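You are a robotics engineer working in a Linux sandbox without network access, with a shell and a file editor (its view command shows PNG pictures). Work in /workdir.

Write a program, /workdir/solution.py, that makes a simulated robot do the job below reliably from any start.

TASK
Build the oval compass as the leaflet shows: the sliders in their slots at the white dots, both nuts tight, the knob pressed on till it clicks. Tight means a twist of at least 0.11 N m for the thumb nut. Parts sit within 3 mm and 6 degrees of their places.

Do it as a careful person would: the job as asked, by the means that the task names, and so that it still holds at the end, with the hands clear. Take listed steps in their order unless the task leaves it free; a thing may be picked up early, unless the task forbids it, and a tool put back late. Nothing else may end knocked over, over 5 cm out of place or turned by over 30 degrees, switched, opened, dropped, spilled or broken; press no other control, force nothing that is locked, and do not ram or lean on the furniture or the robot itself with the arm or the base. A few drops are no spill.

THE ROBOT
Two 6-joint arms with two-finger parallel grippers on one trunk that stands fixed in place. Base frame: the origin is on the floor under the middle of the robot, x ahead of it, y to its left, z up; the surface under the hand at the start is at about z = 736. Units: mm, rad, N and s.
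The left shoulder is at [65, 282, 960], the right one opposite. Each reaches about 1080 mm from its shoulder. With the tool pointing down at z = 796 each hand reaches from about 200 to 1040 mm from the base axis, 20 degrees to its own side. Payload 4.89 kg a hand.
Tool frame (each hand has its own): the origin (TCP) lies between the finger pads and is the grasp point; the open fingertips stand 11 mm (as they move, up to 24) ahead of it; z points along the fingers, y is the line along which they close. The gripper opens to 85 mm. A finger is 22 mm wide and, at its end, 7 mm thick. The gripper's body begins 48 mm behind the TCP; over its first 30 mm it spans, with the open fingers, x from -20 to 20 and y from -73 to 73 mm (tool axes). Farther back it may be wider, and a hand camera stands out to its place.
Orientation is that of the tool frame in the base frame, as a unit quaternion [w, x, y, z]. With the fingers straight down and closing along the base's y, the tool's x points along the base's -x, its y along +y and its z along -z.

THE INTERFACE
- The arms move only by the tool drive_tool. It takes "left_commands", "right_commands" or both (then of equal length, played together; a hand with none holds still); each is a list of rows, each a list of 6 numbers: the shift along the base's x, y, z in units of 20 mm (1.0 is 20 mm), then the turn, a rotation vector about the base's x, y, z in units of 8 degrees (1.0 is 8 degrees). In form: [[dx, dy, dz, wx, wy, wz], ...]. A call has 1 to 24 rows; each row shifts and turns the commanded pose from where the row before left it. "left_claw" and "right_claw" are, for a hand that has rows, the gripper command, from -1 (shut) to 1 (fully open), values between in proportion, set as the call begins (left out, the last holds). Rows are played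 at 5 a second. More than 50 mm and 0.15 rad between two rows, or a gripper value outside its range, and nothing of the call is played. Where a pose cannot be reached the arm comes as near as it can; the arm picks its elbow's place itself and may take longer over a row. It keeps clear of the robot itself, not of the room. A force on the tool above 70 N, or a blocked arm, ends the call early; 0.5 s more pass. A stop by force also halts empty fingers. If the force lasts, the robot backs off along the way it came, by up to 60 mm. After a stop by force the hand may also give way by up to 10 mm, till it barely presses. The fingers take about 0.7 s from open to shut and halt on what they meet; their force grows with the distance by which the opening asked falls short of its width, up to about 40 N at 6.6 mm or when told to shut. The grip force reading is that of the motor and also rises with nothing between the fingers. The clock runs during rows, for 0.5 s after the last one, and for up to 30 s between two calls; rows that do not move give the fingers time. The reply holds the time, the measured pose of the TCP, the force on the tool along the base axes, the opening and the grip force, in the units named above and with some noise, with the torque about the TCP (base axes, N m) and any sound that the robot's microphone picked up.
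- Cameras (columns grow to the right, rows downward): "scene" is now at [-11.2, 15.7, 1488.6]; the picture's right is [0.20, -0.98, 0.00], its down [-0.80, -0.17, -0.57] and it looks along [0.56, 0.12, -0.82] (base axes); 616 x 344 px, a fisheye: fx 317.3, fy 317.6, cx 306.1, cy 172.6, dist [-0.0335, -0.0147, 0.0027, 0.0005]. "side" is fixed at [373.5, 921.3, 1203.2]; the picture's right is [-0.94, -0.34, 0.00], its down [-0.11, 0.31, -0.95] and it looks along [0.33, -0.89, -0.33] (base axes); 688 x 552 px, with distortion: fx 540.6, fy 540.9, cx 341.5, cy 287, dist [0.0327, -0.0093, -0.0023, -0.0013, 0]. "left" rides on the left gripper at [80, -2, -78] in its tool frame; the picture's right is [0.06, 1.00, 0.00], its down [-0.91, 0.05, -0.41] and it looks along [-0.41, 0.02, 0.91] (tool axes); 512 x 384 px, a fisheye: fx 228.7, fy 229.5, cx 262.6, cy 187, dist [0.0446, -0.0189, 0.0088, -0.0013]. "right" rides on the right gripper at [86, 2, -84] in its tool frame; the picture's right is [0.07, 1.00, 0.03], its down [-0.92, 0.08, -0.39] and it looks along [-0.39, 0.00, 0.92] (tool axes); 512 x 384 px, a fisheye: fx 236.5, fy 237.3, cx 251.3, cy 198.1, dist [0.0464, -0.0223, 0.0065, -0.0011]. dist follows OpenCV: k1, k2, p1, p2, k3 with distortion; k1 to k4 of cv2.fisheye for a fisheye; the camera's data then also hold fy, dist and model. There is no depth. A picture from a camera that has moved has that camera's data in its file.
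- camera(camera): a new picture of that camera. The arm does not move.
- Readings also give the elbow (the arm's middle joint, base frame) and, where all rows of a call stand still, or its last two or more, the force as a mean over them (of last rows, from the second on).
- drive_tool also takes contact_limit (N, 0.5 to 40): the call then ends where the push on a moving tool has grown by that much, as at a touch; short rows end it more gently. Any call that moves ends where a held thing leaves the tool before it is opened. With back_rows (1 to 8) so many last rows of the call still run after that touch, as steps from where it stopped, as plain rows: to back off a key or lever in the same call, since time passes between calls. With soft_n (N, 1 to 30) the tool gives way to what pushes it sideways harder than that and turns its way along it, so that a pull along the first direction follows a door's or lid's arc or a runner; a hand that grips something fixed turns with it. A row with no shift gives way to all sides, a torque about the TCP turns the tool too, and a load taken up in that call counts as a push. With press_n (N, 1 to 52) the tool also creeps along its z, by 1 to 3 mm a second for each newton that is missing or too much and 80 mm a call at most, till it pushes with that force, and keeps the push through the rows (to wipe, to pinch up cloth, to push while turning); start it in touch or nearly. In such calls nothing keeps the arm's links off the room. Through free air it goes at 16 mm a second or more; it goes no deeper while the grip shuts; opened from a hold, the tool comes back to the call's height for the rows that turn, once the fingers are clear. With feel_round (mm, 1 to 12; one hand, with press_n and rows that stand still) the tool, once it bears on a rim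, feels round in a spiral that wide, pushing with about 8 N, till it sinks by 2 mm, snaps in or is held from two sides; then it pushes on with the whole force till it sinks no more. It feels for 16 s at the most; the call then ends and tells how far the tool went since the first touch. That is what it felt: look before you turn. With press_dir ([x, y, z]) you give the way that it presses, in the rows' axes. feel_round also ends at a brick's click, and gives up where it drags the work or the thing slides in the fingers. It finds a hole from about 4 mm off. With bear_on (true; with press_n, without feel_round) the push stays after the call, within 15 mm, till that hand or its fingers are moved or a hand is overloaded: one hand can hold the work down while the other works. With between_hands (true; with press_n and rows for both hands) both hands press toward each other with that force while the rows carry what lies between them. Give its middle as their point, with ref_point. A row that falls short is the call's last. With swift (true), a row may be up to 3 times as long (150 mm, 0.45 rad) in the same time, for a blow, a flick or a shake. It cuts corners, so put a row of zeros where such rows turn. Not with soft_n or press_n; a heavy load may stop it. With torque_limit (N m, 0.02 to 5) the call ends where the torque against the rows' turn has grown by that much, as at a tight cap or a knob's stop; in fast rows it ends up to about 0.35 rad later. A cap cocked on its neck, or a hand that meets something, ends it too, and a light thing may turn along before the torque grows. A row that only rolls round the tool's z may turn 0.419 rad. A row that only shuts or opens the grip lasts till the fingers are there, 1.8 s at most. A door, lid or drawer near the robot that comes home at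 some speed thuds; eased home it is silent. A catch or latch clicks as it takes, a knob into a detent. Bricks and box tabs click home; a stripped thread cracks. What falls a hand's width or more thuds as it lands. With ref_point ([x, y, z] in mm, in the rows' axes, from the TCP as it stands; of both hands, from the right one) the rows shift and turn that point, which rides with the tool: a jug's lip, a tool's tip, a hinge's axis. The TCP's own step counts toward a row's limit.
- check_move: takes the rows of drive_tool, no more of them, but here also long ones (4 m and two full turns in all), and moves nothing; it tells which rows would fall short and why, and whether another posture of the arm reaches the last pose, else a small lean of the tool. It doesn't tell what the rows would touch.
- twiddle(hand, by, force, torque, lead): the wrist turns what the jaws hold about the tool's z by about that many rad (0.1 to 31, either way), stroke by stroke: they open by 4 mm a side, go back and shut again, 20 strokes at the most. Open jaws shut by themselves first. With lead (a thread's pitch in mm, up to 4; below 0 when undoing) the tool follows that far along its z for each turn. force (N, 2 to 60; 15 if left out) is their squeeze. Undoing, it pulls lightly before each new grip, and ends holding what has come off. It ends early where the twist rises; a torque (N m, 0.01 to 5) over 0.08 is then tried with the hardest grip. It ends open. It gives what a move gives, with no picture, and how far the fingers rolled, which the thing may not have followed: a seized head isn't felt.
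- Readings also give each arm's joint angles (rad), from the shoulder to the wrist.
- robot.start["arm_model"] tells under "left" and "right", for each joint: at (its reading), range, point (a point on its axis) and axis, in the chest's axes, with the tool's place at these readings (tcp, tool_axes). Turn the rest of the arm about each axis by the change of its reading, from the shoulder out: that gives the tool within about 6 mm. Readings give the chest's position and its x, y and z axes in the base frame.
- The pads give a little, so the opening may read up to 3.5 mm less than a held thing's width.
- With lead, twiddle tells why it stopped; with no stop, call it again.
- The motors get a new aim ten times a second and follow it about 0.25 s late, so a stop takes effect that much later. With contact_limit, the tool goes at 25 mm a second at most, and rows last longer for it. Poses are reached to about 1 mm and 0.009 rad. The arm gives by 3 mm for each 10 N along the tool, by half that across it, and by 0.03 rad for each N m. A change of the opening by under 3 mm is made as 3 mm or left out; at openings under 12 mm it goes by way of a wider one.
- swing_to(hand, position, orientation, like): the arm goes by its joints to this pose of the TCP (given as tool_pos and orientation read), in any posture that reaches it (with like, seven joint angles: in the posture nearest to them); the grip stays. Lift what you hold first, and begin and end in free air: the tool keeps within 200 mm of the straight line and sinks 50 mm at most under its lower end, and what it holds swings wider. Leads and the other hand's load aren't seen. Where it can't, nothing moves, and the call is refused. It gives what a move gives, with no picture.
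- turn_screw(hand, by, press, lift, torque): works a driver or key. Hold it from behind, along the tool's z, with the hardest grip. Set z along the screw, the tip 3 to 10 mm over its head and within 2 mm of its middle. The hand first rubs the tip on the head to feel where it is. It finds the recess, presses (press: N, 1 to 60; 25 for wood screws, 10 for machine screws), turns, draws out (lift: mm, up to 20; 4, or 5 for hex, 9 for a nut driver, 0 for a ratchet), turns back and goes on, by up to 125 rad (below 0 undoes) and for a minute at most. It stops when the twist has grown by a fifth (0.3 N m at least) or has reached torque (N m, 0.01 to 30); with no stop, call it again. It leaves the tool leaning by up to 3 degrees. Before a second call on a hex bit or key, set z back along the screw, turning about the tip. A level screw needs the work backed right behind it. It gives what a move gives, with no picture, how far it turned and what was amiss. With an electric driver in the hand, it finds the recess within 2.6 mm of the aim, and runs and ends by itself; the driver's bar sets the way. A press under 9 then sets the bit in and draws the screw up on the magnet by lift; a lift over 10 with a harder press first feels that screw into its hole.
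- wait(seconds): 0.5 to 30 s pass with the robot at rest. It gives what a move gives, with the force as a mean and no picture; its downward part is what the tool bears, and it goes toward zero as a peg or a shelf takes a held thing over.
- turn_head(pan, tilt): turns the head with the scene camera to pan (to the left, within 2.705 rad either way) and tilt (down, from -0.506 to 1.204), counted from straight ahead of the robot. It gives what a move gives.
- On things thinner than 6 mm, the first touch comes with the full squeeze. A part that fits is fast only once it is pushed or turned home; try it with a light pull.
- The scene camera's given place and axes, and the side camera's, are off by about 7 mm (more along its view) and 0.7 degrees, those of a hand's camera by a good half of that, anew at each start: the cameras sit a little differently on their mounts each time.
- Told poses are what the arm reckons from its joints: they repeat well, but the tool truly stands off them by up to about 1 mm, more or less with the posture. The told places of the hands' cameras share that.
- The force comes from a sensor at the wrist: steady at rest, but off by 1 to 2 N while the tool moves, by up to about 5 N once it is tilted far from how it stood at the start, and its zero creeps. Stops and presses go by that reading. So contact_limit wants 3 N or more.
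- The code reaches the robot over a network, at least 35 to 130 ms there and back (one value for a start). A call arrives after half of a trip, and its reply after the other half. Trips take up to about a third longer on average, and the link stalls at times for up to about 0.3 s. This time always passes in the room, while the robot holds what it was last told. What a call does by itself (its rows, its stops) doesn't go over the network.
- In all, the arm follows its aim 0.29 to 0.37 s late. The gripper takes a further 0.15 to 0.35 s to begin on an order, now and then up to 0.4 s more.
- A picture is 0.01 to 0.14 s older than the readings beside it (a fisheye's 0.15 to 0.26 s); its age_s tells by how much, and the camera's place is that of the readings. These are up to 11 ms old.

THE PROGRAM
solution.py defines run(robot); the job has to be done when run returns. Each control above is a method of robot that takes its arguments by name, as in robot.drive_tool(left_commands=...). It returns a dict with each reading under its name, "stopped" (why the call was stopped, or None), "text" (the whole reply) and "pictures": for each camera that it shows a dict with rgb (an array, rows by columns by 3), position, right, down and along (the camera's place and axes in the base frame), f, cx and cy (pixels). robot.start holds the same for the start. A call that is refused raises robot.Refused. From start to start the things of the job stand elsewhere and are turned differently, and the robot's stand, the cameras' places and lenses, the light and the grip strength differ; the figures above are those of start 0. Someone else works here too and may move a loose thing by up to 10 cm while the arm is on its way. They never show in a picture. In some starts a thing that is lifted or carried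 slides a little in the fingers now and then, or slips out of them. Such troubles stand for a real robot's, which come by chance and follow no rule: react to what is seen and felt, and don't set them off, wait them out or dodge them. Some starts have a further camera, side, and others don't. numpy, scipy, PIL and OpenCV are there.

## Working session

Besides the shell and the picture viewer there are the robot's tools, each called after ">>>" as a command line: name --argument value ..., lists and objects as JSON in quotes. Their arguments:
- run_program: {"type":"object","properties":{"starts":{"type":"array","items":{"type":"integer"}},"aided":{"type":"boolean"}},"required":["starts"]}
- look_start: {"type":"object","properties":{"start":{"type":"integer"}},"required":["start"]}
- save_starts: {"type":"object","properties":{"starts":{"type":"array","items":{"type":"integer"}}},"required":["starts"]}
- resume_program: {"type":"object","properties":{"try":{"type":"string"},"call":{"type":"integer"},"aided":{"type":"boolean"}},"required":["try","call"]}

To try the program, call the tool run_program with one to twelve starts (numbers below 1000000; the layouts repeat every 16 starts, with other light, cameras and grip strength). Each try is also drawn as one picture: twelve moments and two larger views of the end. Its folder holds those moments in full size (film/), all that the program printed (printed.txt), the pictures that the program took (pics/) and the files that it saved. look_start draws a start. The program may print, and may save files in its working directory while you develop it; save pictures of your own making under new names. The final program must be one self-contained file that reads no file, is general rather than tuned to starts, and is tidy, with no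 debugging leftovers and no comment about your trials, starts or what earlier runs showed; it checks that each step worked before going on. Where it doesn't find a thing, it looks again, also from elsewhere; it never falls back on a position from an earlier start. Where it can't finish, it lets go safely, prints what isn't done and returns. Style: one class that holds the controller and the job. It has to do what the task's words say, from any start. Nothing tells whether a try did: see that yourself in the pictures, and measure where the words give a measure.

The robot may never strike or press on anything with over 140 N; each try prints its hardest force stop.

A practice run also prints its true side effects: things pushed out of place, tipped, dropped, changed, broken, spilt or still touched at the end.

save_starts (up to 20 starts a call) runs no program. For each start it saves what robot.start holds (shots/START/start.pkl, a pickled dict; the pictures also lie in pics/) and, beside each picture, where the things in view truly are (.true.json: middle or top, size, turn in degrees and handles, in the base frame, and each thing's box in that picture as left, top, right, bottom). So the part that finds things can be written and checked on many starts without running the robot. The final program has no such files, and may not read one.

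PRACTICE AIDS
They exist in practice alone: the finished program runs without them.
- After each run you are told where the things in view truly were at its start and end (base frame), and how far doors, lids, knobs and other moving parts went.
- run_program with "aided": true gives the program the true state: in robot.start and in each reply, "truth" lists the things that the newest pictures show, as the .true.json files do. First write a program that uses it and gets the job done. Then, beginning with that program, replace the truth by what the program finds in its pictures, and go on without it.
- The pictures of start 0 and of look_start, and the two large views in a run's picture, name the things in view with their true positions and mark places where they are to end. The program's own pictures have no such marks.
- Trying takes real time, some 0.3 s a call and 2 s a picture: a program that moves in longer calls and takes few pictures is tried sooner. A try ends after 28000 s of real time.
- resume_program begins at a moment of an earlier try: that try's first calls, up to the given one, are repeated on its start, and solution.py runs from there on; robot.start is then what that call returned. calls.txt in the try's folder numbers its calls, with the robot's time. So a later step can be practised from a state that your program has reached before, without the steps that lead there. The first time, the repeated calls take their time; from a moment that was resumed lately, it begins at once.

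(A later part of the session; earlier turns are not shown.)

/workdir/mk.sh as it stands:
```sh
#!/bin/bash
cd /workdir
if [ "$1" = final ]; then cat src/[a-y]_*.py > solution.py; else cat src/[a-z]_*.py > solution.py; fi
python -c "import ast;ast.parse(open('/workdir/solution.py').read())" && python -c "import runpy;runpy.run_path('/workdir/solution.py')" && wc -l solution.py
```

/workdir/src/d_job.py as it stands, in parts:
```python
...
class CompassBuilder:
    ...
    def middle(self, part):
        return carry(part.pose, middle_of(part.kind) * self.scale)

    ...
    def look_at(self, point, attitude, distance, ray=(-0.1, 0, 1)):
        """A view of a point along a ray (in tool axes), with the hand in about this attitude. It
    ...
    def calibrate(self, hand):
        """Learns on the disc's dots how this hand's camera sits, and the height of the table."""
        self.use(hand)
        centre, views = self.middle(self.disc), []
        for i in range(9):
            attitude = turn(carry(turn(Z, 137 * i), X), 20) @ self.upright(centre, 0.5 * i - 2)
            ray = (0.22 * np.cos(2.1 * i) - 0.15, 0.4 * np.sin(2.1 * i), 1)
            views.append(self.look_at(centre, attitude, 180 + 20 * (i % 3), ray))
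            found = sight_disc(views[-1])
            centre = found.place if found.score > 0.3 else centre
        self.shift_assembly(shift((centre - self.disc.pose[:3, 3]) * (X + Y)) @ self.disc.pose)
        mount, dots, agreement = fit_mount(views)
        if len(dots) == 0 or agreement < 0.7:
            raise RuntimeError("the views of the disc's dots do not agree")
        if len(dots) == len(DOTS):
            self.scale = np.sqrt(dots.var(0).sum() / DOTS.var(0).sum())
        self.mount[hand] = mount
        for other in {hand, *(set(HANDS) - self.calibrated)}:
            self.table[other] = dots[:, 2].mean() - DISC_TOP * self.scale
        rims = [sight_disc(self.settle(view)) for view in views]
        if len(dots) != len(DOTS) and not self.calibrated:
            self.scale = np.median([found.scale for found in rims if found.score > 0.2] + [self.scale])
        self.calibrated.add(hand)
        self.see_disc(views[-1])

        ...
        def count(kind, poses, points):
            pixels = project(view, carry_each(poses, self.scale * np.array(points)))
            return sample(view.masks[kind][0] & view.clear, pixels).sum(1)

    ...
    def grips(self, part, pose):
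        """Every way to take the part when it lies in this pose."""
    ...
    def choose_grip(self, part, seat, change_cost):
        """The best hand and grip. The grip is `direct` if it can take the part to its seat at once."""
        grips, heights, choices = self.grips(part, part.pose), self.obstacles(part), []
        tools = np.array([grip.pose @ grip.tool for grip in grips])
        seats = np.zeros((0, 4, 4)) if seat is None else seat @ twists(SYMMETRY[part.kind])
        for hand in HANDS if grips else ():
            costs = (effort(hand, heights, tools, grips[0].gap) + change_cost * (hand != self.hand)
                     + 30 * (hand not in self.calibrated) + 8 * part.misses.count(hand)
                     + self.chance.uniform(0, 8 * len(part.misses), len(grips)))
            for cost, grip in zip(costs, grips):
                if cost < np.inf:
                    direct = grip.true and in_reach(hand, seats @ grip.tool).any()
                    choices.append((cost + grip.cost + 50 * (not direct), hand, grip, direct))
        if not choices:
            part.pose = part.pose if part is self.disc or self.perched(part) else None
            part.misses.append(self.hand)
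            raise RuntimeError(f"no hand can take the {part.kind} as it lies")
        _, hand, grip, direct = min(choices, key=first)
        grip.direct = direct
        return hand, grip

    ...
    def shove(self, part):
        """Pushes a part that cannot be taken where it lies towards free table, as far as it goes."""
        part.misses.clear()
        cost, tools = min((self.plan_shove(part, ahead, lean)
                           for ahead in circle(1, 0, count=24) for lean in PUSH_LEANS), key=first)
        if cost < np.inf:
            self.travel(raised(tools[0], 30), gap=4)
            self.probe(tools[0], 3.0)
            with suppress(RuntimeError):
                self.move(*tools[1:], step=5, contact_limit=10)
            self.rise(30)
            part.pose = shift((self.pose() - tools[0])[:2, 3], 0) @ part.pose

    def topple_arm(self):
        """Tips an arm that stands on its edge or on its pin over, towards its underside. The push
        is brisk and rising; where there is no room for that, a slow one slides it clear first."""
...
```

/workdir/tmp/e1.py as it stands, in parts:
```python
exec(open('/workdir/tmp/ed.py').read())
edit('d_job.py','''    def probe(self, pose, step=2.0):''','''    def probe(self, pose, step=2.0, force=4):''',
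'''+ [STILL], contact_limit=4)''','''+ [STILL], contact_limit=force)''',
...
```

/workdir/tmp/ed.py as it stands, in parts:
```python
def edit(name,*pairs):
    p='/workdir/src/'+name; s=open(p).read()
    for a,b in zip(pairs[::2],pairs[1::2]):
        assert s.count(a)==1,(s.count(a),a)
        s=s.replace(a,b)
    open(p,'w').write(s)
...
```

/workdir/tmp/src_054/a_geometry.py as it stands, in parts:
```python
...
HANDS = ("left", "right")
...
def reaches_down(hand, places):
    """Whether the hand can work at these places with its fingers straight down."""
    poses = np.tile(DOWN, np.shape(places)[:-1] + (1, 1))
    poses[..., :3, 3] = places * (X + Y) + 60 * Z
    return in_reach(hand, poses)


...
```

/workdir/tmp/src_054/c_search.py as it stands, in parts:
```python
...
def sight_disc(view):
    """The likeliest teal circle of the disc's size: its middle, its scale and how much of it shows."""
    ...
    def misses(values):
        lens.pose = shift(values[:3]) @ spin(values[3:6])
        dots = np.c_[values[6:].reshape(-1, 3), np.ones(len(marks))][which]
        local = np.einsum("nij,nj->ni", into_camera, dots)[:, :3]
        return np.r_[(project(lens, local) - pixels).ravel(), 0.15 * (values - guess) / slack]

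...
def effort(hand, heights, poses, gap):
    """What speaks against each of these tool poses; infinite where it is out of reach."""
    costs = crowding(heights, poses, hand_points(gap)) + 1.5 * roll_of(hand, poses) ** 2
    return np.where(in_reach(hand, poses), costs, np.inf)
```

```bash
cd /workdir && cat tmp/lg; sed -n 1,140p runs/062_start400/log.txt | grep -v ' fit \|sight_part' | cut -c1-200 | head -110; cat runs/062_start400/printed.txt | head -30
```

```text
#!/bin/bash
# lg run from to [exclude-regex] [width]
awk -v a=$2 -v b=$3 '$1+0>=a && $1+0<=b' /workdir/runs/$1/log.txt | grep -Ev "^ *[0-9]+ +[0-9]+ +(${4:-fit |snap|sight_part|align})" | sed -E 's/ +/ /g; s/stopped in row [0-9]+ \([a-z ]+\): //; s/the force on the tool changed by.*/TOUCH/; s/None \{.contact_limit.: 4\}/c4/; s/\[ /[/g; s/ \]/]/g' | cut -c1-${5:-170}
  3     8    snap v0 right <[569.6 -59.4 229.8] h180.0 t180.0>
  5    12    snap v1 right <[780.6 -70.  230.2] h-180.0 t160.0>
  7    16    snap v2 right <[ 780.2 -269.9  229.9] h180.0 t159.9>
  9    19    snap v3 right <[ 600.1 -269.5  230.1] h179.9 t179.7>
 12    28    snap v4 left <[570.5  59.9 229.1] h-179.9 t179.7>
 14    32    snap v5 left <[779.8  70.2 230.3] h-179.9 t160.0>
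 16    35    snap v6 left <[780.2 269.8 230.2] h-179.9 t160.0>
 18    38    snap v7 left <[600.  269.6 230. ] h-180.0 t179.8>
 20    44     snap v8 left <[882.9 251.4 129.5] h-70.2 t160.2>
 22    48     snap v9 left <[956.4 252.2 105.2] h-108.6 t151.8>
 24    51     snap v10 left <[838.5 258.3 104.3] h-126.4 t160.2>
 26    54     snap v11 left <[973.8 221.4 116.5] h-155.4 t167.3>
 28    57     snap v12 left <[931.  169.  122.5] h174.8 t159.9>
 30    60     snap v13 left <[947.6 203.4 136.8] h146.2 t160.1>
 32    64     snap v14 left <[933.4 136.  117.5] h114.6 t166.7>
 34    67     snap v15 left <[820.3 189.8  81.9] h86.8 t159.8>
 36    70     snap v16 left <[935.2 114.7 110.2] h63.8 t160.2>
 36    70     see_disc (v16) -> True disc <[914.4 198.8   0. ] h-2.5 t0.0>
 36    70    calibrate (left) -> None [-1.75  0.94  1.79] [-0.44 -0.17 -0.65] table 735.89 k 1.0654 
 36    70   survey () -> None 
      disc <[914.4 198.8   0. ] h-2.5 t0.0>
      slider <[777.8 158.8  -0. ] h45.8 t0.0>
      slider <[506.1  56.   -0. ] h107.1 t0.0>
      arm <[603.1  99.9  -0. ] h80.5 t0.0>
      nut <[812.9 -27.8  -0. ] h-159.8 t0.0>
      nut <[629.3 -88.7  -0. ] h57.7 t0.0>
      knob <[684.1 125.6   0. ] h-163.5 t0.0>
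      pencil <[905.5  23.9  15.4] h168.0 t0.0>
 36    70   best_work_place () -> <[705.  50.   0.] h57.5 t0.0> 
 38    82    snap v17 left <[771.4 183.3 125.2] h166.1 t165.4>
 40    85    snap v18 left <[754.2 104.7  79.1] h166.1 t179.5>
 40    85    measure (knob, (v17, v18), (sight(0.82 [685. 126.  10.]), sight(0.93 [686. 127.  10.]))) -> True knob <[674.  123.4   9.6] h-154.4 t90.0>
 40    85    choose_grip (knob, None, 6) -> (left, grip(lean 38 cost 21.5 direct False at [-0.4  0.  15.4])) 
 42    92      drive 9 None {'contact_limit': 4} <[707.5 132.8  25.1] h-164.3 t128.1> F [-3.5, -0.5, -1.6] M 0.11 gap 29.7  
 42    92     probe (<[707.  132.7  24.8] h-164.1 t128.0>, 3.00) -> 0.57 
 43    93     drive 2 0 {} <[707.5 132.7  25.1] h-163.7 t128.3> F [-3.5, -0.4, -1.6] M 0.11 gap 0.0  
 43    93    grasp (knob, grip(lean 38 cost 21.5 direct False at [-0.4  0.  15.4])) RAISED the jaws did not close on the knob
 43    93   set_aside (knob) RAISED the jaws did not close on the knob
 43    93  lay_out_disc () RAISED the jaws did not close on the knob
 45    97  recover () -> None 
 45    97   best_work_place () -> <[705.  50.   0.] h57.5 t0.0> 
 47   101    snap v19 left <[772.6 185.2 121.8] h165.8 t165.7>
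 49   104    snap v20 left <[746.5  15.4  78.7] h159.5 t179.7>
 49   104    measure (knob, (v19, v20), (sight(0.88 [680.  45.  10.]), sight(0.96 [679.  45.  10.]))) -> True knob <[668.8  52.3   9.6] h-17.1 t90.0>
 49   104    choose_grip (knob, None, 6) -> (right, grip(lean 38 cost 21.5 direct False at [-0.4  0.  15.4])) 
 54   119     snap v21 right <[817.  201.7 104.6] h-33.2 t151.4>
 55   122    calibrate (right) RAISED a move ended early: out of reach
 55   122   set_aside (knob) RAISED a move ended early: out of reach
 55   122  lay_out_disc () RAISED a move ended early: out of reach
 57   125  recover () -> None 
 57   125   best_work_place () -> <[705.  50.   0.] h57.5 t0.0> 
 61   138    snap v22 left <[773.   92.9 121.3] h159.9 t166.1>
 63   141    snap v23 left <[746.7  15.6  79.2] h159.4 t179.8>
 63   141    measure (knob, (v22, v23), (sight(0.85 [680.  45.  10.]), sight(0.95 [679.  45.  10.]))) -> True knob <[668.9  52.2   9.6] h-22.7 t90.0>
 63   141    choose_grip (knob, None, 6) -> (right, grip(lean 38 cost 21.6 direct False at [-0.4  0.  15.4])) 
 68   157     snap v24 right <[817.3 200.6 104.9] h-33.2 t151.5>
 69   161    calibrate (right) RAISED a move ended early: out of reach
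 69   161   set_aside (knob) RAISED a move ended early: out of reach
 69   161  lay_out_disc () RAISED a move ended early: out of reach
 71   164  recover () -> None 
 71   164   best_work_place () -> <[705.  50.   0.] h57.5 t0.0> 
 75   177    snap v25 left <[772.6  92.6 122.7] h159.5 t165.4>
 77   180    snap v26 left <[745.5  16.6  78.1] h159.6 t179.9>
 77   180    measure (knob, (v25, v26), (sight(0.86 [679.  46.  10.]), sight(0.94 [679.  46.  10.]))) -> True knob <[668.7  52.4   9.6] h-25.8 t90.0>
 77   180    choose_grip (knob, None, 6) -> (right, grip(lean 38 cost 21.6 direct False at [-0.4  0.  15.4])) 
 81   195     snap v27 right <[816.4 200.8 105.1] h-33.4 t151.5>
 82   199    calibrate (right) RAISED a move ended early: out of reach
 82   199   set_aside (knob) RAISED a move ended early: out of reach
 82   199  lay_out_disc () RAISED a move ended early: out of reach
 84   202  recover () -> None 
 86   206   snap v28 right <[583.1 -97.6 230.1] h-145.7 t179.8>
 88   210   snap v29 right <[800.2 -98.7 230. ] h159.4 t160.0>
 90   213   snap v30 right <[ 750.8 -284.   230.2] h-163.1 t160.0>
 92   216   snap v31 right <[ 573.3 -262.   230.3] h-146.9 t179.8>
 95   226   snap v32 left <[574.9  66.  230.6] h155.7 t179.5>
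 97   229   snap v33 left <[781.8  72.  230.2] h147.0 t159.6>
 99   232   snap v34 left <[818.  276.1 229.9] h140.8 t160.3>
101   236   snap v35 left <[622.3 308.3 230. ] h-173.3 t179.7>
101   236  survey () -> None 
      disc <[914.6 197.9   0. ] h-2.5 t0.0>
      slider <[777.8 158.5  -0. ] h-135.9 t0.0>
      slider <[506.   55.5  -0. ] h109.5 t0.0>
      arm <[602.8 100.2  -0. ] h80.4 t0.0>
      nut <[812.7 -24.7  -0. ] h-160.1 t0.0>
      nut <[627.4 -86.9  -0. ] h94.4 t0.0>
      knob <[688.9  45.    9.6] h165.7 t90.0>
      pencil <[905.   23.7  15.4] h153.2 t0.0>
101   236   best_work_place () -> <[705.  50.   0.] h57.5 t0.0> 
103   246    snap v36 left <[769.9  95.8 121.4] h159.7 t165.7>
105   249    snap v37 left <[746.   16.1  78.8] h159.7 t179.7>
105   249    measure (knob, (v36, v37), (sight(0.86 [680.  45.  10.]), sight(0.94 [679.  45.  10.]))) -> True knob <[668.5  52.3   9.6] h-21.2 t90.0>
105   249    choose_grip (knob, None, 6) -> (right, grip(lean 38 cost 21.6 direct False at [-0.4  0.  15.4])) 
109   265     snap v38 right <[817.7 200.1 104.8] h-33.2 t151.5>
110   268    calibrate (right) RAISED a move ended early: out of reach
110   268   set_aside (knob) RAISED a move ended early: out of reach
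110   268  lay_out_disc () RAISED a move ended early: out of reach
112   271  recover () -> None 
112   271   best_work_place () -> <[705.  50.   0.] h57.5 t0.0> 
116   284    snap v39 left <[772.8  94.2 121.1] h159.4 t165.4>
118   287    snap v40 left <[746.2  15.8  78.9] h159.4 t179.8>
118   287    measure (knob, (v39, v40), (sight(0.89 [680.  45.  10.]), sight(0.94 [679.  46.  10.]))) -> True knob <[668.7  52.3   9.6] h-17.2 t90.0>
118   287    choose_grip (knob, None, 6) -> (right, grip(lean 38 cost 21.6 direct False at [-0.4  0.  15.4])) 
123   302     snap v41 right <[818.2 199.7 104.5] h-33.3 t151.3>
124   305    calibrate (right) RAISED a move ended early: out of reach
124   305   set_aside (knob) RAISED a move ended early: out of reach
124   305  lay_out_disc () RAISED a move ended early: out of reach
126   308  recover () -> None 
126   308   best_work_place () -> <[705.  50.   0.] h57.5 t0.0> 
130   321    snap v42 left <[772.6  93.3 121.9] h159.6 t165.8>
132   324    snap v43 left <[746.6  15.   78.5] h159.6 t179.7>
disc: the jaws did not close on the knob
disc: a move ended early: out of reach
disc: a move ended early: out of reach
disc: a move ended early: out of reach
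disc: a move ended early: out of reach
disc: a move ended early: out of reach
disc: a move ended early: out of reach
disc: a move ended early: out of reach
disc: a move ended early: out of reach
disc: a move ended early: out of reach
The compass is built.
views 121 real 1333 cpu 54
```

```bash
cd /workdir && sed -n 50,62p runs/062_start400/calls.txt | cut -c1-400; cat tmp/off.py; cat tmp/mkres.sh; cat tmp/ed.py; cat tmp/chk.py
```

```text
50 110.0 s drive_tool
51 110.9 s drive_tool
52 116.8 s drive_tool
53 118.9 s drive_tool
54 119.0 s camera
55 122.3 s drive_tool
56 123.8 s drive_tool
57 125.2 s drive_tool
58 131.2 s drive_tool
59 133.0 s drive_tool
60 138.4 s drive_tool
61 138.5 s camera
62 141.1 s drive_tool
exec(open('/workdir/tmp/dev.py').read())
import gzip
np.set_printoptions(suppress=True,linewidth=200)
def raw(run,n):
    d=pickle.load(gzip.open(glob.glob(f'/workdir/runs/{run}/v{n:03d}.pkl')[0]))
    d['pic']['rgb']=cv2.imdecode(d['pic']['rgb'],1); return d
def load(run,n,me=None):
    """builder as at view n (or as at view `me`) and the view"""
    d=raw(run,n); m=d['me'] if me is None else raw(run,me)['me']
    b=CompassBuilder.__new__(CompassBuilder); vars(b).update(m); b.heights=b.heights.astype(np.float32)
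    if 'dots_used' in m:
        b.calibrated={h for h,n in m['dots_used'].items() if n}; b.work_place=b.disc.pose; b.retrying=b.clicked=False
        for p in b.parts: p.fast=getattr(p,'tight',False)
    b.state=d['state']; b.hand=d['hand']
    b.robot=SimpleNamespace(camera=lambda camera:{'pictures':{camera:d['pic']}})
    v=b.snap(); v.truth=d['truth']; v.call=d['call']; return b,v
def P(x): return f"<{x[:3,3].round(1)} h{heading(x[:3,0]):.1f} t{angle_between(x[:3,2],Z):.1f}>"
def classes(v):
    im=np.zeros(v.rgb.shape,np.uint8);im[v.clear]=110
    im[v.table]=PAL['table']; im[v.teal]=PAL['teal']; im[v.masks['pencil'][0]&v.clear]=PAL['green']
    for k,c in(('nut','dark'),('slider','light'),('arm','warm')): im[v.masks[k][0]&v.clear]=PAL[c]
    return im
NAMES={'disc':'slotted disc','slider':'stud slider','arm':'drawing arm','nut':'thumb nut','knob':'guide knob','pencil':'collared pencil'}
def nviews(run): return len(glob.glob(f'/workdir/runs/{run}/v*.pkl'))
def crop(v,p,im=None,half=40,size=200,text=''):
    c=project(v,p); s=size/2/half
    o=cv2.warpAffine((v.rgb if im is None else im).astype(np.uint8),np.array([[s,0,size/2-s*c[0]],[0,s,size/2-s*c[1]]]),(size,size),flags=cv2.INTER_CUBIC)[::-1,::-1].copy()
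    cv2.putText(o,text,(2,12),0,0.4,(255,255,0)); return o
def true(b,v,kind): return [(np.array(t['centre'])-b.table[v.hand]*Z,t) for t in v.truth if t['name']==NAMES[kind]]
#!/bin/bash
# mkres.sh run:view ...  < body (python using b); picks the state whose tool pose matches
cd /workdir; ./mk.sh >/dev/null
cat >> solution.py <<EOT

def run(robot):
    global CHAOS
    CHAOS=()
    ds=[pickle.load(gzip.open('/workdir/runs/%s/v%03d.pkl'%(x.split(':')[0],int(x.split(':')[1])))) for x in "$*".split()]
    d=min(ds,key=lambda d:sum(length(np.subtract(d['state'][h+'_tool_pos'],robot.start[h+'_tool_pos'])) for h in HANDS))
    b=Debug.__new__(Debug); vars(b).update(d['me'])
    b.heights=b.heights.astype(np.float32); b.robot=Spy(robot); b.state=robot.start
    def S(t=''): print(t,fmt(b.pose()),b.reading('ft_force'),b.reading('moment'),b.reading('finger_gap'),(b.state['stopped'] or '')[:200],b.state.get('heard') or '')
EOT
sed 's/^/    /' >> solution.py
def edit(name,*pairs):
    p='/workdir/src/'+name; s=open(p).read()
    for a,b in zip(pairs[::2],pairs[1::2]):
        assert s.count(a)==1,(s.count(a),a)
        s=s.replace(a,b)
    open(p,'w').write(s)
def redef(name,fn,text):
    import re
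    p='/workdir/src/'+name; s=open(p).read()
    m=re.search(r'^( *)def '+fn+r'\(',s,re.M); ind=m.group(1)
    e=re.compile(r'\n(\n+) {0,%d}\S'%len(ind)).search(s,m.end())
    end=e.start()+1 if e else len(s.rstrip('\n'))+1
    s=s[:m.start()]+text.strip('\n')+'\n'+s[end:] if text else s[:m.start()]+s[end:].lstrip('\n')
    open(p,'w').write(s)
import sys,numpy as np
# line: start  disc(x y z yaw) s1(x y z) s2(x y z) arm(x y z yaw) pencil(x y z) nut1 z nut2 z knob(x y z)
for l in sys.stdin:
    v=np.array(l.split(),float)
    if not len(v): continue
    d=v[1]+1j*v[2]; r=np.exp(1j*np.radians(v[4])); c=lambda i:(v[i]+1j*v[i+1]-d)/r
    s=sorted([c(5),c(8)],key=abs); u=(3+4j)/5
    k=abs(c(15)-s[1])/145
    at=lambda t:k*(-40j+t*u)
    print(int(v[0]),f"k {k:.2f} sl {abs(s[1]-at(0)):.1f} {abs(s[0]-at(50)):.1f} arm {abs(c(11)-at(72.5)):.1f} {(v[14]-v[4]-53.1+180)%360-180:.1f}deg pen {abs(c(15)-at(145)):.1f} knob {abs(c(20)-at(90)):.1f} | z/k",np.round((v[[7,10,13,17,18,19,22]]-v[3])/k,1))
```

```bash
cd /workdir && cp -r src tmp/src_062 && python - <<'EOF'
exec(open('tmp/ed.py').read())
edit('d_job.py',
'''            views.append(self.look_at(centre, attitude, 180 + 20 * (i % 3), ray))
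            found = sight_disc(views[-1])
            centre = found.place if found.score > 0.3 else centre
''','''            with suppress(RuntimeError):
                views.append(self.look_at(centre, attitude, 180 + 20 * (i % 3), ray))
                found = sight_disc(views[-1])
                centre = found.place if found.score > 0.3 else centre
        if len(views) < 5:
            raise RuntimeError(f"the {hand} hand cannot get round the disc")
''',
'''        for hand in HANDS if grips else ():
            costs = (effort(hand, heights, tools, grips[0].gap) + change_cost * (hand != self.hand)
                     + 30 * (hand not in self.calibrated) + 8 * part.misses.count(hand)
''','''        for hand in HANDS if grips else ():
            calibration = 30 if reaches_down(hand, self.middle(self.disc)) else 150
            costs = (effort(hand, heights, tools, grips[0].gap) + change_cost * (hand != self.hand)
                     + calibration * (hand not in self.calibrated) + 8 * part.misses.count(hand)
''')
EOF
cat src/b_vision.py src/c_search.py
```

```text
# ---------------------------------------------------------------- pictures

def read_picture(picture):
    """A view: the picture's colours, its lens and the camera's pose as it is told."""
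    u, _, vt = np.linalg.svd(np.array([picture[k] for k in ("right", "down", "along")], float).T)
    told = shift(picture["position"])
    told[:3, :3] = u @ vt
    rgb = np.asarray(picture["rgb"], np.float32)
    logs = np.log(cv2.GaussianBlur(rgb, (0, 0), 0.7) + 10)
    tint = np.dstack([logs[..., 0] - logs[..., 1], logs[..., 2] - logs[..., 1], logs.mean(2)])
    return SimpleNamespace(
        rgb=rgb, tint=tint, told=told, pose=told, dist=np.asarray(picture["dist"], float)[:4],
        focal=np.array([picture["f"], picture.get("fy", picture["f"])]),
        centre=np.array([picture["cx"], picture["cy"]]))


def lens_stretch(view, angle):
    return np.polyval(np.r_[view.dist[::-1], 1], angle ** 2)


def project(view, points):
    local = (np.asarray(points, float) - view.pose[:3, 3]) @ view.pose[:3, :3]
    radius = length(local[..., :2]) + 1e-9
    angle = np.arctan2(radius, local[..., 2])
    spread = angle * lens_stretch(view, np.minimum(angle, 1.5)) / radius
    return view.centre + view.focal * local[..., :2] * spread[..., None]


def sight(view, pixels):
    """The directions, in the base frame, in which these pixels look."""
    flat = (np.asarray(pixels, float) - view.centre) / view.focal
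    angle = bent = length(flat)
    for _ in range(5):
        angle = bent / lens_stretch(view, angle)
    local = np.concatenate([unit(flat) * np.sin(angle)[..., None], np.cos(angle)[..., None]], -1)
    return local @ view.pose[:3, :3].T


def at_height(view, pixels, z):
    rays, eye = sight(view, pixels), view.pose[:3, 3]
    return eye + rays * ((z - eye[2]) / np.minimum(rays[..., 2], -0.05))[..., None]


def sample(image, pixels):
    """The image's values at these pixels; zero outside it."""
    pixels = np.asarray(pixels, np.float32)
    count = pixels.size // 2
    rows = np.resize(pixels, (count // 512 + 1, 512, 2))
    values = cv2.remap(np.asarray(image, np.float32), rows, None, cv2.INTER_LINEAR)
    return values.reshape((-1,) + image.shape[2:])[:count].reshape(pixels.shape[:-1] + image.shape[2:])


def grow(mask, pixels):
    """The mask widened by so many pixels, or narrowed where the number is negative."""
    kernel = cv2.getStructuringElement(cv2.MORPH_ELLIPSE, (2 * abs(pixels) + 1,) * 2)
    return (cv2.dilate if pixels > 0 else cv2.erode)(mask.astype(np.uint8), kernel) > 0


def patches(mask, least):
    """The pixels (column, row) of each connected patch of at least this size."""
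    _, labels, stats, _ = cv2.connectedComponentsWithStats(mask.astype(np.uint8))
    return [np.argwhere(labels[y:y + h, x:x + w] == i)[:, ::-1] + (x, y)
            for i, (x, y, w, h, area) in enumerate(stats) if i > 0 and area >= least]


def flatten(view, points, towards):
    """A projection about the line of sight to `towards` in which straight lines stay straight."""
    ahead = unit(towards - view.pose[:3, 3])
    across = unit(np.cross(view.pose[:3, 1], ahead))
    local = (points - view.pose[:3, 3]) @ np.array([across, np.cross(ahead, across), ahead]).T
    return local[:, :2] / np.maximum(local[:, 2:], 1.0)


def rim(view, body):
    """The corners of a convex body that lie on its outline, in order."""
    flat = flatten(view, body, body.mean(0)).astype(np.float32)
    return body[cv2.convexHull(flat * 1000, returnPoints=False)[:, 0]]


def along_loop(corners, spacing):
    """Evenly spaced points of a closed polygon, and its direction at each."""
    closed = np.vstack([corners, corners[:1]])
    steps = np.diff(closed, axis=0)
    gone = np.r_[0, np.cumsum(length(steps))]
    marks = np.linspace(0, gone[-1], max(int(gone[-1] / spacing), 8), endpoint=False) + 1e-3
    side = np.searchsorted(gone, marks) - 1
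    return closed[side] + unit(steps[side]) * (marks - gone[side])[:, None], unit(steps[side])


def draw(view, bodies):
    """The mask of the pixels that these convex bodies cover."""
    mask = np.zeros(view.rgb.shape[:2], np.uint8)
    for body in bodies:
        loop = project(view, along_loop(rim(view, body), 1.5)[0])
        loop += 0.4 * unit(loop.mean(0) - loop)
        cv2.fillPoly(mask, [np.round(loop * 8).astype(np.int32)], 1, shift=3)
    return mask > 0


def sort_colours(view, table_tint):
    """Sorts the view's pixels by how their colour differs from the table's. A kind of part gets
    several masks, since sheen and shade change its look."""
    red, blue = (view.tint[..., i] - table_tint[i] for i in (0, 1))
    calm_red, calm_blue = (cv2.GaussianBlur(c, (0, 0), 0.9) for c in (red, blue))
    like_table = (np.abs(calm_red + 0.03) < 0.13) & (np.abs(calm_blue) < 0.12) & view.clear
    light = view.tint[..., 2]
    usual = np.median(light[like_table]) if like_table.any() else table_tint[2]
    weight, total = (cv2.blur(cv2.blur(like_table * c, (41, 41)), (41, 41))
                     for c in (np.ones_like(light), light))
    shine = light - (total + 0.02 * usual) / (weight + 0.02)
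    grey = (red > -0.1) & (red < 0.45) & (blue > -0.08) & (blue < 0.4) & (red - blue < 0.33)
    greens = [(red < -0.12) & (blue < hue * red) & (red + blue < -0.35) for hue in (0.25, 0.5)]
    neutral = grey & ((shine < -0.6) | (shine > 0.28) | (calm_red + calm_blue > 0.15))
    warmth = np.where(grey, 0, red - np.minimum(blue, 0) * 0.3)
    glow = cv2.GaussianBlur(view.rgb[..., 0], (0, 0), 1.0) * (warmth > 0.3)
    brightest = glow > 0.85 * cv2.dilate(cv2.erode(glow, np.ones((7, 7))), np.ones((121, 121)))
    view.shine = shine
    view.table = like_table & (shine < 0.28) & (shine > -0.6)
    view.teal = (red < np.clip(0.4 * blue, 0, 0.1) - 0.25) & ~greens[0] & view.clear
    view.masks = {"slider": [neutral & (shine > least) for least in (0.08, -0.3)],
                  "nut": [neutral & (shine < most) for most in (0.5, 0.08)],
                  "pencil": greens,
                  "arm": [warmth > least for least in (0.3, 0.6, 0.9)] + [brightest & (shine > 0.2)],
                  "knob": [(red > 0.65) & (blue > -0.3 * red), (red > 0.9) & (blue > -0.55 * red)]}


def outline(view, bodies, holes, spacing):
    """Points on the outline of a union of convex bodies and on the rims of its holes, with their
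    pixels, the outward normals in the picture and which of them belong to a hole."""
    middle = np.vstack(bodies).mean(0)
    rims = [rim(view, body) for body in bodies]
    found = []
    for i, corners in enumerate(rims + holes):
        is_hole = i >= len(rims)
        points, ways = along_loop(corners, 0.8 if is_hole else spacing)
        pixels = project(view, points)
        normals = unit(project(view, points + 0.1 * ways) - pixels)[:, ::-1] * (1, -1)
        normals *= np.sign(np.sum(normals * (pixels - pixels.mean(0)))) * (-1 if is_hole else 1)
        shows = np.ones(len(points), bool)
        flat = flatten(view, points, middle)
        for other in ([] if is_hole else rims[:i] + rims[i + 1:]):
            fence = flatten(view, other, middle)
            out = unit(np.roll(fence, -1, 0) - fence)[:, ::-1] * (1, -1)
            out *= np.sign(np.sum(out * (fence - fence.mean(0))))
            shows &= (flat @ out.T - np.sum(fence * out, 1)).max(1) > 0.001
        found.append([a[shows] for a in (points, pixels, normals, np.full(len(points), is_hole))])
    return [np.concatenate(column) for column in zip(*found)]


def find_edges(view, pixels, normals, is_hole, inside, clear, reach):
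    """How far along each normal the part's true edge lies, and whether one was found there.
    The part's colours are learnt from the pixels `inside`, the background's from around them."""
    weights = np.array([1.0, 1.0, 0.45], np.float32)
    steps = np.arange(-reach - 2.5, reach + 2.75, 0.5)
    lines = pixels[:, None] + normals[:, None] * steps[:, None]
    tints = sample(view.tint, lines)
    distances = []
    for region in (grow(inside, -1), grow(inside, reach + 7) & ~grow(inside, 2)):
        colours = view.tint[region & clear] * weights
        if len(colours) < 12:
            return np.zeros(len(pixels)), np.zeros(len(pixels), bool)
        colours = colours[np.linspace(0, len(colours) - 1, 300).astype(int)]
        distances.append(cKDTree(colours).query(tints * weights, [10])[0][..., 0] ** 3 + 1e-9)
    likeness = distances[1] / (distances[0] + distances[1])
    likeness[is_hole] = 1.5 * tints[is_hole, :, 2]
    sums = np.cumsum(likeness, 1)
    fall = (sums[:, 4:-6] - sums[:, :-10] - sums[:, 9:-1] + sums[:, 5:-5]) / 4
    best = np.argmax(fall - 0.15 * np.abs(steps[5:-5]) / reach, 1)
    offsets = steps[5:-5][best]
    found = fall[np.arange(len(best)), best] > 0.35
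    fine = np.linspace(-2, 2, 9)
    for _ in range(2):
        lines = pixels[:, None] + normals[:, None] * (offsets[:, None] + fine)[..., None]
        colours = sample(view.rgb, lines)
        colours = colours + 2 * (colours @ (0.3, 0.59, 0.11))[..., None]
        change = colours[:, 0] - colours[:, -1]
        share = np.einsum("nkc,nc->nk", colours - colours[:, -1:], change)
        share /= np.sum(change ** 2, 1)[:, None] + 1
        offsets = offsets + np.clip(0.5 * (share.sum(1) - 0.5) - 2, -0.8, 0.8)
    return offsets, found & (sample(clear, lines).min(1) > 0.9)


def fit_pose(views, bodies, pose, slack, holes=(), hidden=(), reaches=(7, 4, 2, 2), pivot=None):
    """Moves a pose till the bodies' outline lies on the edges in the views.

    `slack` tells how far it may plausibly be off, along (mm) and about (degrees) the axes of
    `pivot`. What the `hidden` bodies cover is left out. Returns the pose and the share of the
    visible outline that has an edge on it."""
    pivot = shift(carry(pose, np.vstack(bodies).mean(0))) if pivot is None else pivot
    slack = np.r_[slack[:3], np.radians(slack[3:])] + 1e-6
    spacing = max(0.8, np.ptp(np.vstack(bodies), axis=0).max() / 70)
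    clear = [view.clear & ~grow(draw(view, hidden), 3) for view in views]
    moved, match = np.zeros(6), 0.0
    for reach in reaches:
        placed, rims = [carry(pose, b) for b in bodies], [carry(pose, h) for h in holes]
        slopes, errors, visible = [], [], 0
        for view, open_pixels in zip(views, clear):
            facing = unit(view.pose[:3, 3] - pose[:3, 3]) @ pose[:3, 2] > 0.4 and reach <= 4
            points, pixels, normals, is_hole = outline(view, placed, rims if facing else [], spacing)
            offsets, found = find_edges(view, pixels, normals, is_hole, draw(view, placed),
                                        open_pixels, reach)
            visible += np.sum(found | (sample(grow(open_pixels, -3), pixels) > 0.5))
            axes, levers = pivot[:3, :3].T, points - pivot[:3, 3]
            motions = [axis + 0 * levers for axis in axes] + [np.cross(axis, levers) for axis in axes]
            slope = np.sum((project(view, points + 1e-4 * np.array(motions)) - pixels) * normals, 2)
            slopes.append(slope.T[found] / 1e-4)
            errors.append(offsets[found])
        slopes, errors = np.vstack(slopes), np.concatenate(errors)
        if len(errors) < 12:
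            return pose, 0.0
        step = np.zeros(6)
        for width in np.geomspace(reach, 0.25 * reach, 6):
            weight = 0.5 / (1 + ((errors - slopes @ step) / width) ** 2) ** 2
            step = np.linalg.solve(slopes.T @ (slopes * weight[:, None]) + np.diag(slack ** -2),
                                   slopes.T @ (errors * weight) - moved / slack ** 2)
        moved += step
        pose = pivot @ shift(step[:3]) @ spin(step[3:]) @ inv(pivot) @ pose
        match = np.sum(np.abs(errors - slopes @ step) < 1.0) / visible
    return pose, match


# ---------------------------------------------------------------- finding things

def overlap(view, bodies, patch):
    """How well the bodies' outline covers a patch of pixels once their middles coincide (from 0
    to 1), and by how many pixels it has to shift for that."""
    corners = [project(view, body) for body in bodies]
    origin = np.vstack(corners).min(0) - 2
    width, height = np.minimum(np.vstack(corners).max(0) - origin + 3, 600).astype(int)
    canvas = np.zeros((height, width), np.uint8)
    for points in corners:
        points = points - origin + 0.4 * unit(points.mean(0) - points)
        cv2.fillConvexPoly(canvas, cv2.convexHull(np.round(points * 8).astype(np.int32)), 1, shift=3)
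    moments = cv2.moments(canvas)
    offset = patch.mean(0) - origin - np.array([moments["m10"], moments["m01"]]) / moments["m00"]
    cells = np.clip(np.round(patch - origin - offset).astype(int), 0, (width - 1, height - 1))
    shared = canvas[cells[:, 1], cells[:, 0]].sum(dtype=float)
    return shared / (moments["m00"] + len(patch) - shared), offset


def surroundings(patch):
    around = patch + 5 * unit(patch - patch.mean(0))
    return around[cKDTree(patch).query(around)[0] > 2]


def guess_poses(view, patch, kind, scale):
    """For each way in which a part of this kind can rest: how well it explains the patch, and in
    what pose. The best comes first."""
    bodies, middle = coloured(kind, scale), middle_of(kind) * scale
    bearing = heading(np.linalg.eigh(np.cov(at_height(view, patch, 8)[:, :2].T))[1][:, 1])
    shine = np.median(view.shine[patch[:, 1], patch[:, 0]])
    doubt = 0.4 * abs(shine - np.clip(shine, *SHINE.get(kind, (-9, 9))))
    perches = PERCHES.get(kind, []) if sample(view.teal, surroundings(patch)).mean() > 0.35 else []
    guesses = []
    for rest in (resized(rest, scale) for rest in RESTS[kind] + perches):
        height = carry(rest, middle)[2]
        spot = at_height(view, patch.mean(0), height)
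        is_round = SYMMETRY[kind] < 90 and abs(rest[2, 2]) > 0.9
        poses = [shift(spot) @ turn(Z, bearing + angle) @ shift(-carry(rest, middle)) @ rest
                 for angle in range(0, 1 if is_round else 360, 15)]
        score, offset, pose = max(((*overlap(view, [carry(pose, body) for body in bodies], patch), pose)
                                   for pose in poses), key=first)
        better_spot = at_height(view, patch.mean(0) + offset, height)
        guesses.append((score - doubt, shift(better_spot - spot) @ pose))
    return sorted(guesses, key=first, reverse=True)


def sightings(view, kind, scale, hidden=()):
    """The ways in which patches of the view may be a part of this kind. Each has a score, a pose,
    the place of the part's middle in that pose, and all poses that are likely for its patch."""
    collar = view.masks["nut"][0] & (kind == "pencil")
    ground = np.maximum(view.table | view.teal | collar, 0.5 * view.masks["arm"][0])
    shown = view.clear & ~grow(draw(view, hidden), 1)
    found = []
    for mask in view.masks[kind]:
        solid = grow(grow(grow(mask & shown, 1), -2), 1)
        for patch in patches(ndimage.binary_fill_holes(solid), 25):
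            distance = length(at_height(view, patch.mean(0), 8) - view.pose[:3, 3])
            if (not AREA[kind][0] < len(patch) * (distance / view.focal[0]) ** 2 < AREA[kind][1]
                    or sample(mask, patch).mean() < 0.6):
                continue
            guesses = guess_poses(view, patch, kind, scale)
            guesses = [guess for guess in guesses if in_zone(guess[1][:3, 3])]
            if not guesses or kind in RIVAL and (
                    guess_poses(view, patch, RIVAL[kind], scale)[0][0] > guesses[0][0] + 0.03):
                continue
            apart = min(1.0, 0.4 + sample(ground, surroundings(patch)).mean())
            guesses = [guess for guess in guesses if guess[0] > guesses[0][0] - 0.2]
            found += [SimpleNamespace(score=apart * score + 0.04 * (pose[2, 2] > 0.9), pose=pose,
                                      place=carry(pose, middle_of(kind) * scale),
                                      guesses=[other for _, other in guesses])
                      for score, pose in guesses]
    return found


def bore_evidence(view, pose, scale):
    """Above zero where a knob in this pose shows a dark bore in its foot, or none in its top."""
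    facing = unit(view.pose[:3, 3] - pose[:3, 3]) @ pose[:3, 2]
    rings = [carry(pose, circle(radius, KNOB_TOP * (facing > 0)) * scale) for radius in (1.2, 5)]
    middle, around = sample(view.tint[..., 2], project(view, np.array(rings))).mean(1)
    return -facing * (max(around - middle, 0) - 0.1 * facing ** 2)


def pencil_slide(view, pose, scale):
    """About how far a pencil has slid down from this pose, by the green where its collar was."""
    axis = carry(pose, np.arange(27, -15, -1)[:, None] * Z * scale)
    return 0.9 * scale * np.cumprod(sample(view.masks["pencil"][0], project(view, axis)) > 0.5).sum()


def in_zone(places):
    """Whether these places lie on the part of the table that is the kit's."""
    return np.all((places[..., :2] > (330, -480)) & (places[..., :2] < (1170, 480)), axis=-1)


def meeting_point(eyes, places):
    """The point nearest to the lines of sight from these eyes through these places."""
    across = [np.eye(3) - np.outer(ray, ray) for ray in unit(np.subtract(places, eyes))]
    pull = 1e-4 * np.eye(3)
    return np.linalg.solve(sum(across) + pull, sum(map(np.dot, across, eyes)) + pull @ places[-1])


def sight_disc(view):
    """The likeliest teal circle of the disc's size: its middle, its scale and how much of it shows."""
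    pixels = project(view, CELLS + SLOT_FLOOR * Z)
    teal, table = sample(view.teal, pixels), sample(view.table, pixels)
    spread = CELL * np.hypot(*np.mgrid[-22:23, -22:23])
    inner, ring = (np.float32(zone / zone.sum()) for zone in (spread < 74, np.abs(spread - 98) < 10))
    votes = cv2.filter2D(teal - 2 * table, -1, inner) + cv2.filter2D(0.3 * table - teal, -1, ring)
    centre = CELLS[np.unravel_index(votes.argmax(), votes.shape)]
    radii, spokes = np.arange(50, 105, 0.5), circle(1, 0, count=120)
    lines = project(view, centre + SLOT_FLOOR * Z + spokes[:, None] * radii[:, None])
    ends = (sample(view.teal, lines)[:, :-10] > 0.5) & (sample(view.table, lines)[:, 10:] > 0.5)
    edge = (centre + spokes * (ends * radii[:-10]).max(1)[:, None])[ends.any(1), :2]
    if len(edge) < 25:
        return SimpleNamespace(score=0.0)
    fit = least_squares(lambda c: length(edge - c[:2]) - c[2], np.r_[centre[:2], DISC_RADIUS],
                        loss="cauchy")
    scale = fit.x[2] / DISC_RADIUS
    return SimpleNamespace(score=votes.max() * np.mean(np.abs(fit.fun) < 3) * (abs(scale - 1) < 0.18),
                           place=np.r_[fit.x[:2], 0], scale=scale)


def sight_dots(view, centre):
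    """The pixels at the middles of the white dots that show whole on a disc at this place."""
    grey = view.rgb @ np.float32([0.3, 0.59, 0.11])
    dots = []
    for patch in patches(~view.teal, 8):
        if len(patch) > 400:
            continue
        flat = at_height(view, patch, DISC_TOP)[:, :2]
        radii = 2 * np.sqrt(np.abs(np.linalg.eigvalsh(np.cov(flat.T))))
        if radii[0] < 2 or radii[1] > 5.8 or not 22 < length(flat.mean(0) - centre[:2]) < 54:
            continue
        spot = np.zeros_like(view.teal)
        spot[patch[:, 1], patch[:, 0]] = True
        near, ring = grow(spot, 1), grow(spot, 3) & ~grow(spot, 1)
        low, high = np.median(grey[ring]), np.percentile(grey[spot], 80)
        if high > 1.1 * low and view.teal[ring].mean() > 0.9:
            weights = np.clip(((grey[near] - low) / (high - low) - 0.2) / 0.6, 0, 1)
            dots.append(weights @ np.argwhere(near)[:, ::-1] / weights.sum())
    return np.reshape(dots, (-1, 2))


def fit_dots(pose, dots, scale):
    """The disc's pose, near this one, at which its dots lie at these places. It stays as it is
    where fewer than two of them fit."""
    places = np.r_[(dots - pose[:3, 3])[:, :2] @ (1, 1j), 0]
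    pattern = np.r_[DOTS[:, :2] @ (scale, 1j * scale), 0]
    misses = np.abs(np.exp(1j * np.radians(np.arange(360)))[:, None, None] * pattern - places[:, None])
    best = misses[np.minimum(misses.min(2), 5).sum(1).argmin()]
    fits = best.min(1) < 2
    if fits.sum() < 3:
        return pose
    places, pattern = places[fits], pattern[best.argmin(1)][fits]
    angle = np.angle(np.sum((places - places.mean()) * (pattern - pattern.mean()).conj()))
    centre = places.mean() - np.exp(1j * angle) * pattern.mean()
    return shift(pose[:3, 3] + (centre.real, centre.imag, 0)) @ spin(angle * Z)


def fit_slots(view, pose, scale, hidden):
    """The disc's pose, turned a little from this one, at which its two free slots show darkest
    against their lips."""
    lips = [carry(turn(Z, slot), [(radius, side * width, DISC_TOP) for radius in range(16, 53)])
            for width in (5.6, 4.4) for slot in (90, 180) for side in (1, -1)]
    angles = np.linspace(-5, 5, 101)
    poses = pose @ [turn(Z, angle) for angle in angles]
    pixels = project(view, carry_each(poses, scale * np.vstack(lips))).reshape(len(poses), 2, -1, 2)
    shows = sample(view.clear & ~grow(draw(view, hidden), 3), pixels).min((0, 1)) > 0.9
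    lip, slot = sample(view.tint[..., 2], pixels).transpose(1, 0, 2)
    return poses[np.argmax((lip - slot) @ shows - 0.2 * np.abs(angles))]


def fit_mount(views):
    """From views of the disc: how the camera truly sits against its told pose, where the dots are
    (in the frame of the told poses) and how many sightings of them agree with that."""
    marks, seen = [], []
    for view in views:
        disc = sight_disc(view)
        for pixel in sight_dots(view, disc.place) if disc.score > 0.3 else ():
            place = at_height(view, pixel, DISC_TOP)
            same = [i for i, mark in enumerate(marks) if length(place - disc.place - mark[0]) < 10]
            if not same:
                marks.append((place - disc.place, carry(view.told @ inv(view.pose), place)))
            seen.append((inv(view.told), (same + [len(marks) - 1])[0], pixel))
    if len(seen) < 6:
        return np.eye(4), np.zeros((0, 3)), 0.0
    into_camera, which, pixels = (np.array(column) for column in zip(*seen))
    lens = SimpleNamespace(**vars(views[0]))
    guess = np.r_[np.zeros(6), np.ravel([mark[1] for mark in marks])]
    slack = np.r_[[5] * 3, [0.008] * 3, [50] * 3 * len(marks)]

    def misses(values):
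        lens.pose = shift(values[:3]) @ spin(values[3:6])
        dots = np.c_[values[6:].reshape(-1, 3), np.ones(len(marks))][which]
        local = np.einsum("nij,nj->ni", into_camera, dots)[:, :3]
        return np.r_[(project(lens, local) - pixels).ravel(), 0.15 * (values - guess) / slack]

    fit = least_squares(misses, guess, x_scale=slack, loss="soft_l1", f_scale=0.5)
    fit = least_squares(misses, fit.x, x_scale=slack, loss="cauchy", f_scale=0.3)
    good = length(misses(fit.x)[:pixels.size].reshape(-1, 2)) < 0.7
    sure = np.bincount(which[good], minlength=len(marks)) >= 4
    return lens.pose, fit.x[6:].reshape(-1, 3)[sure], good.mean()


# ---------------------------------------------------------------- room to move

CELL, MAP_CORNER = 5.0, np.array([250.0, -600.0])
CELLS = np.dstack([*(np.mgrid[:200, :240] * CELL + MAP_CORNER[:, None, None]), np.zeros((200, 240))])
LEVELS = np.float32([0, 6, 12, 18, 25, 33, 42, 52, 65, 80, 100, 125, 160, 200, 320])
LOOSE_HEIGHT = LEVELS[6]  # of a thing that has come to lie where the table was bare
CEILING = np.where(CELLS[..., 0] < 850, LEVELS[-3], LEVELS[-1])  # only the leaflet, behind, is taller


def heights_seen(views, known):
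    """How high things other than the `known` bodies can at most stand on each cell of the table:
    where a line of sight ends on the bare table, there is nothing on it."""
    places = CELLS + LEVELS[:, None, None, None] * Z
    free = places[..., 2] == LEVELS[-1]
    for view in views:
        bare = grow(grow(view.table | grow(draw(view, known), 4) & view.clear, 1), -3)
        free |= sample(bare, project(view, places)) > 0.5
    return np.minimum(LEVELS[free.argmax(0)], CEILING)


def with_bodies(heights, bodies):
    heights = heights.copy()
    for body in bodies:
        corners = np.round((body[:, :2] - MAP_CORNER)[:, ::-1] / CELL * 8).astype(np.int32)
        covered = cv2.fillConvexPoly(np.zeros_like(heights), cv2.convexHull(corners), 1, shift=3)
        heights = np.maximum(heights, covered * np.float32(body[:, 2].max()))
    return heights


def tops(heights, margin, places):
    """The height of what stands within the margin of each of these places."""
    kernel = cv2.getStructuringElement(cv2.MORPH_ELLIPSE, (2 * int(margin / CELL) + 1,) * 2)
    cells = np.clip(np.round((places[..., :2] - MAP_CORNER) / CELL).astype(int), 0,
                    np.subtract(heights.shape, 1))
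    return cv2.dilate(heights, kernel)[cells[..., 0], cells[..., 1]]


def depths_in(heights, margin, poses, points):
    """How deep each point, at each pose, lies under the top of what stands within the margin."""
    places = carry_each(poses, points)
    return tops(heights, margin, places) - places[..., 2]


def detour(hand, heights, margin, poses):
    """A straight way, bent so that it passes over less of what stands on the table."""
    shares = np.linspace(0, 1, len(poses))
    aside = unit(np.cross(Z, (poses[-1] - poses[0])[:3, 3]))
    bends = np.array([np.interp(shares, (0, peak, 1), (0, size, 0))[:, None] * aside
                      for peak in (0.2, 0.5, 0.8) for size in range(-150, 151, 15)])
    ways = np.tile(poses, (len(bends), 1, 1, 1))
    ways[..., :3, 3] += bends
    toil = 8 + tops(heights, margin, ways[..., :3, 3]) + 500 * ~in_reach(hand, ways)
    return ways[np.argmin(toil.mean(1) * length(np.diff(ways[..., :3, 3], axis=1)).sum(1))]


def crowding(heights, poses, points, margins=(0, 10, 20)):
    """A cost for each pose that grows the nearer its points come to what stands on the table."""
    return sum(weight * length(np.clip(depths_in(heights, margin, poses, points), 0, 15))
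               for margin, weight in zip(margins, (1.0, 0.25, 0.08)))


def effort(hand, heights, poses, gap):
    """What speaks against each of these tool poses; infinite where it is out of reach."""
    costs = crowding(heights, poses, hand_points(gap)) + 1.5 * roll_of(hand, poses) ** 2
    return np.where(in_reach(hand, poses), costs, np.inf)
```

```bash
cd /workdir && ./mk.sh final && awk 'length>104' solution.py && python tmp/unused.py; grep -n "open(\|pickle\|print(" solution.py
```

```text
1919 solution.py
unused method __init__
unused globals {'run'}
attempt undefined {'trouble'}
1901:                print(f"{name}: {trouble}")
1915:        print("Not done: " + ", ".join(undone) if undone else "The compass is built.")
```

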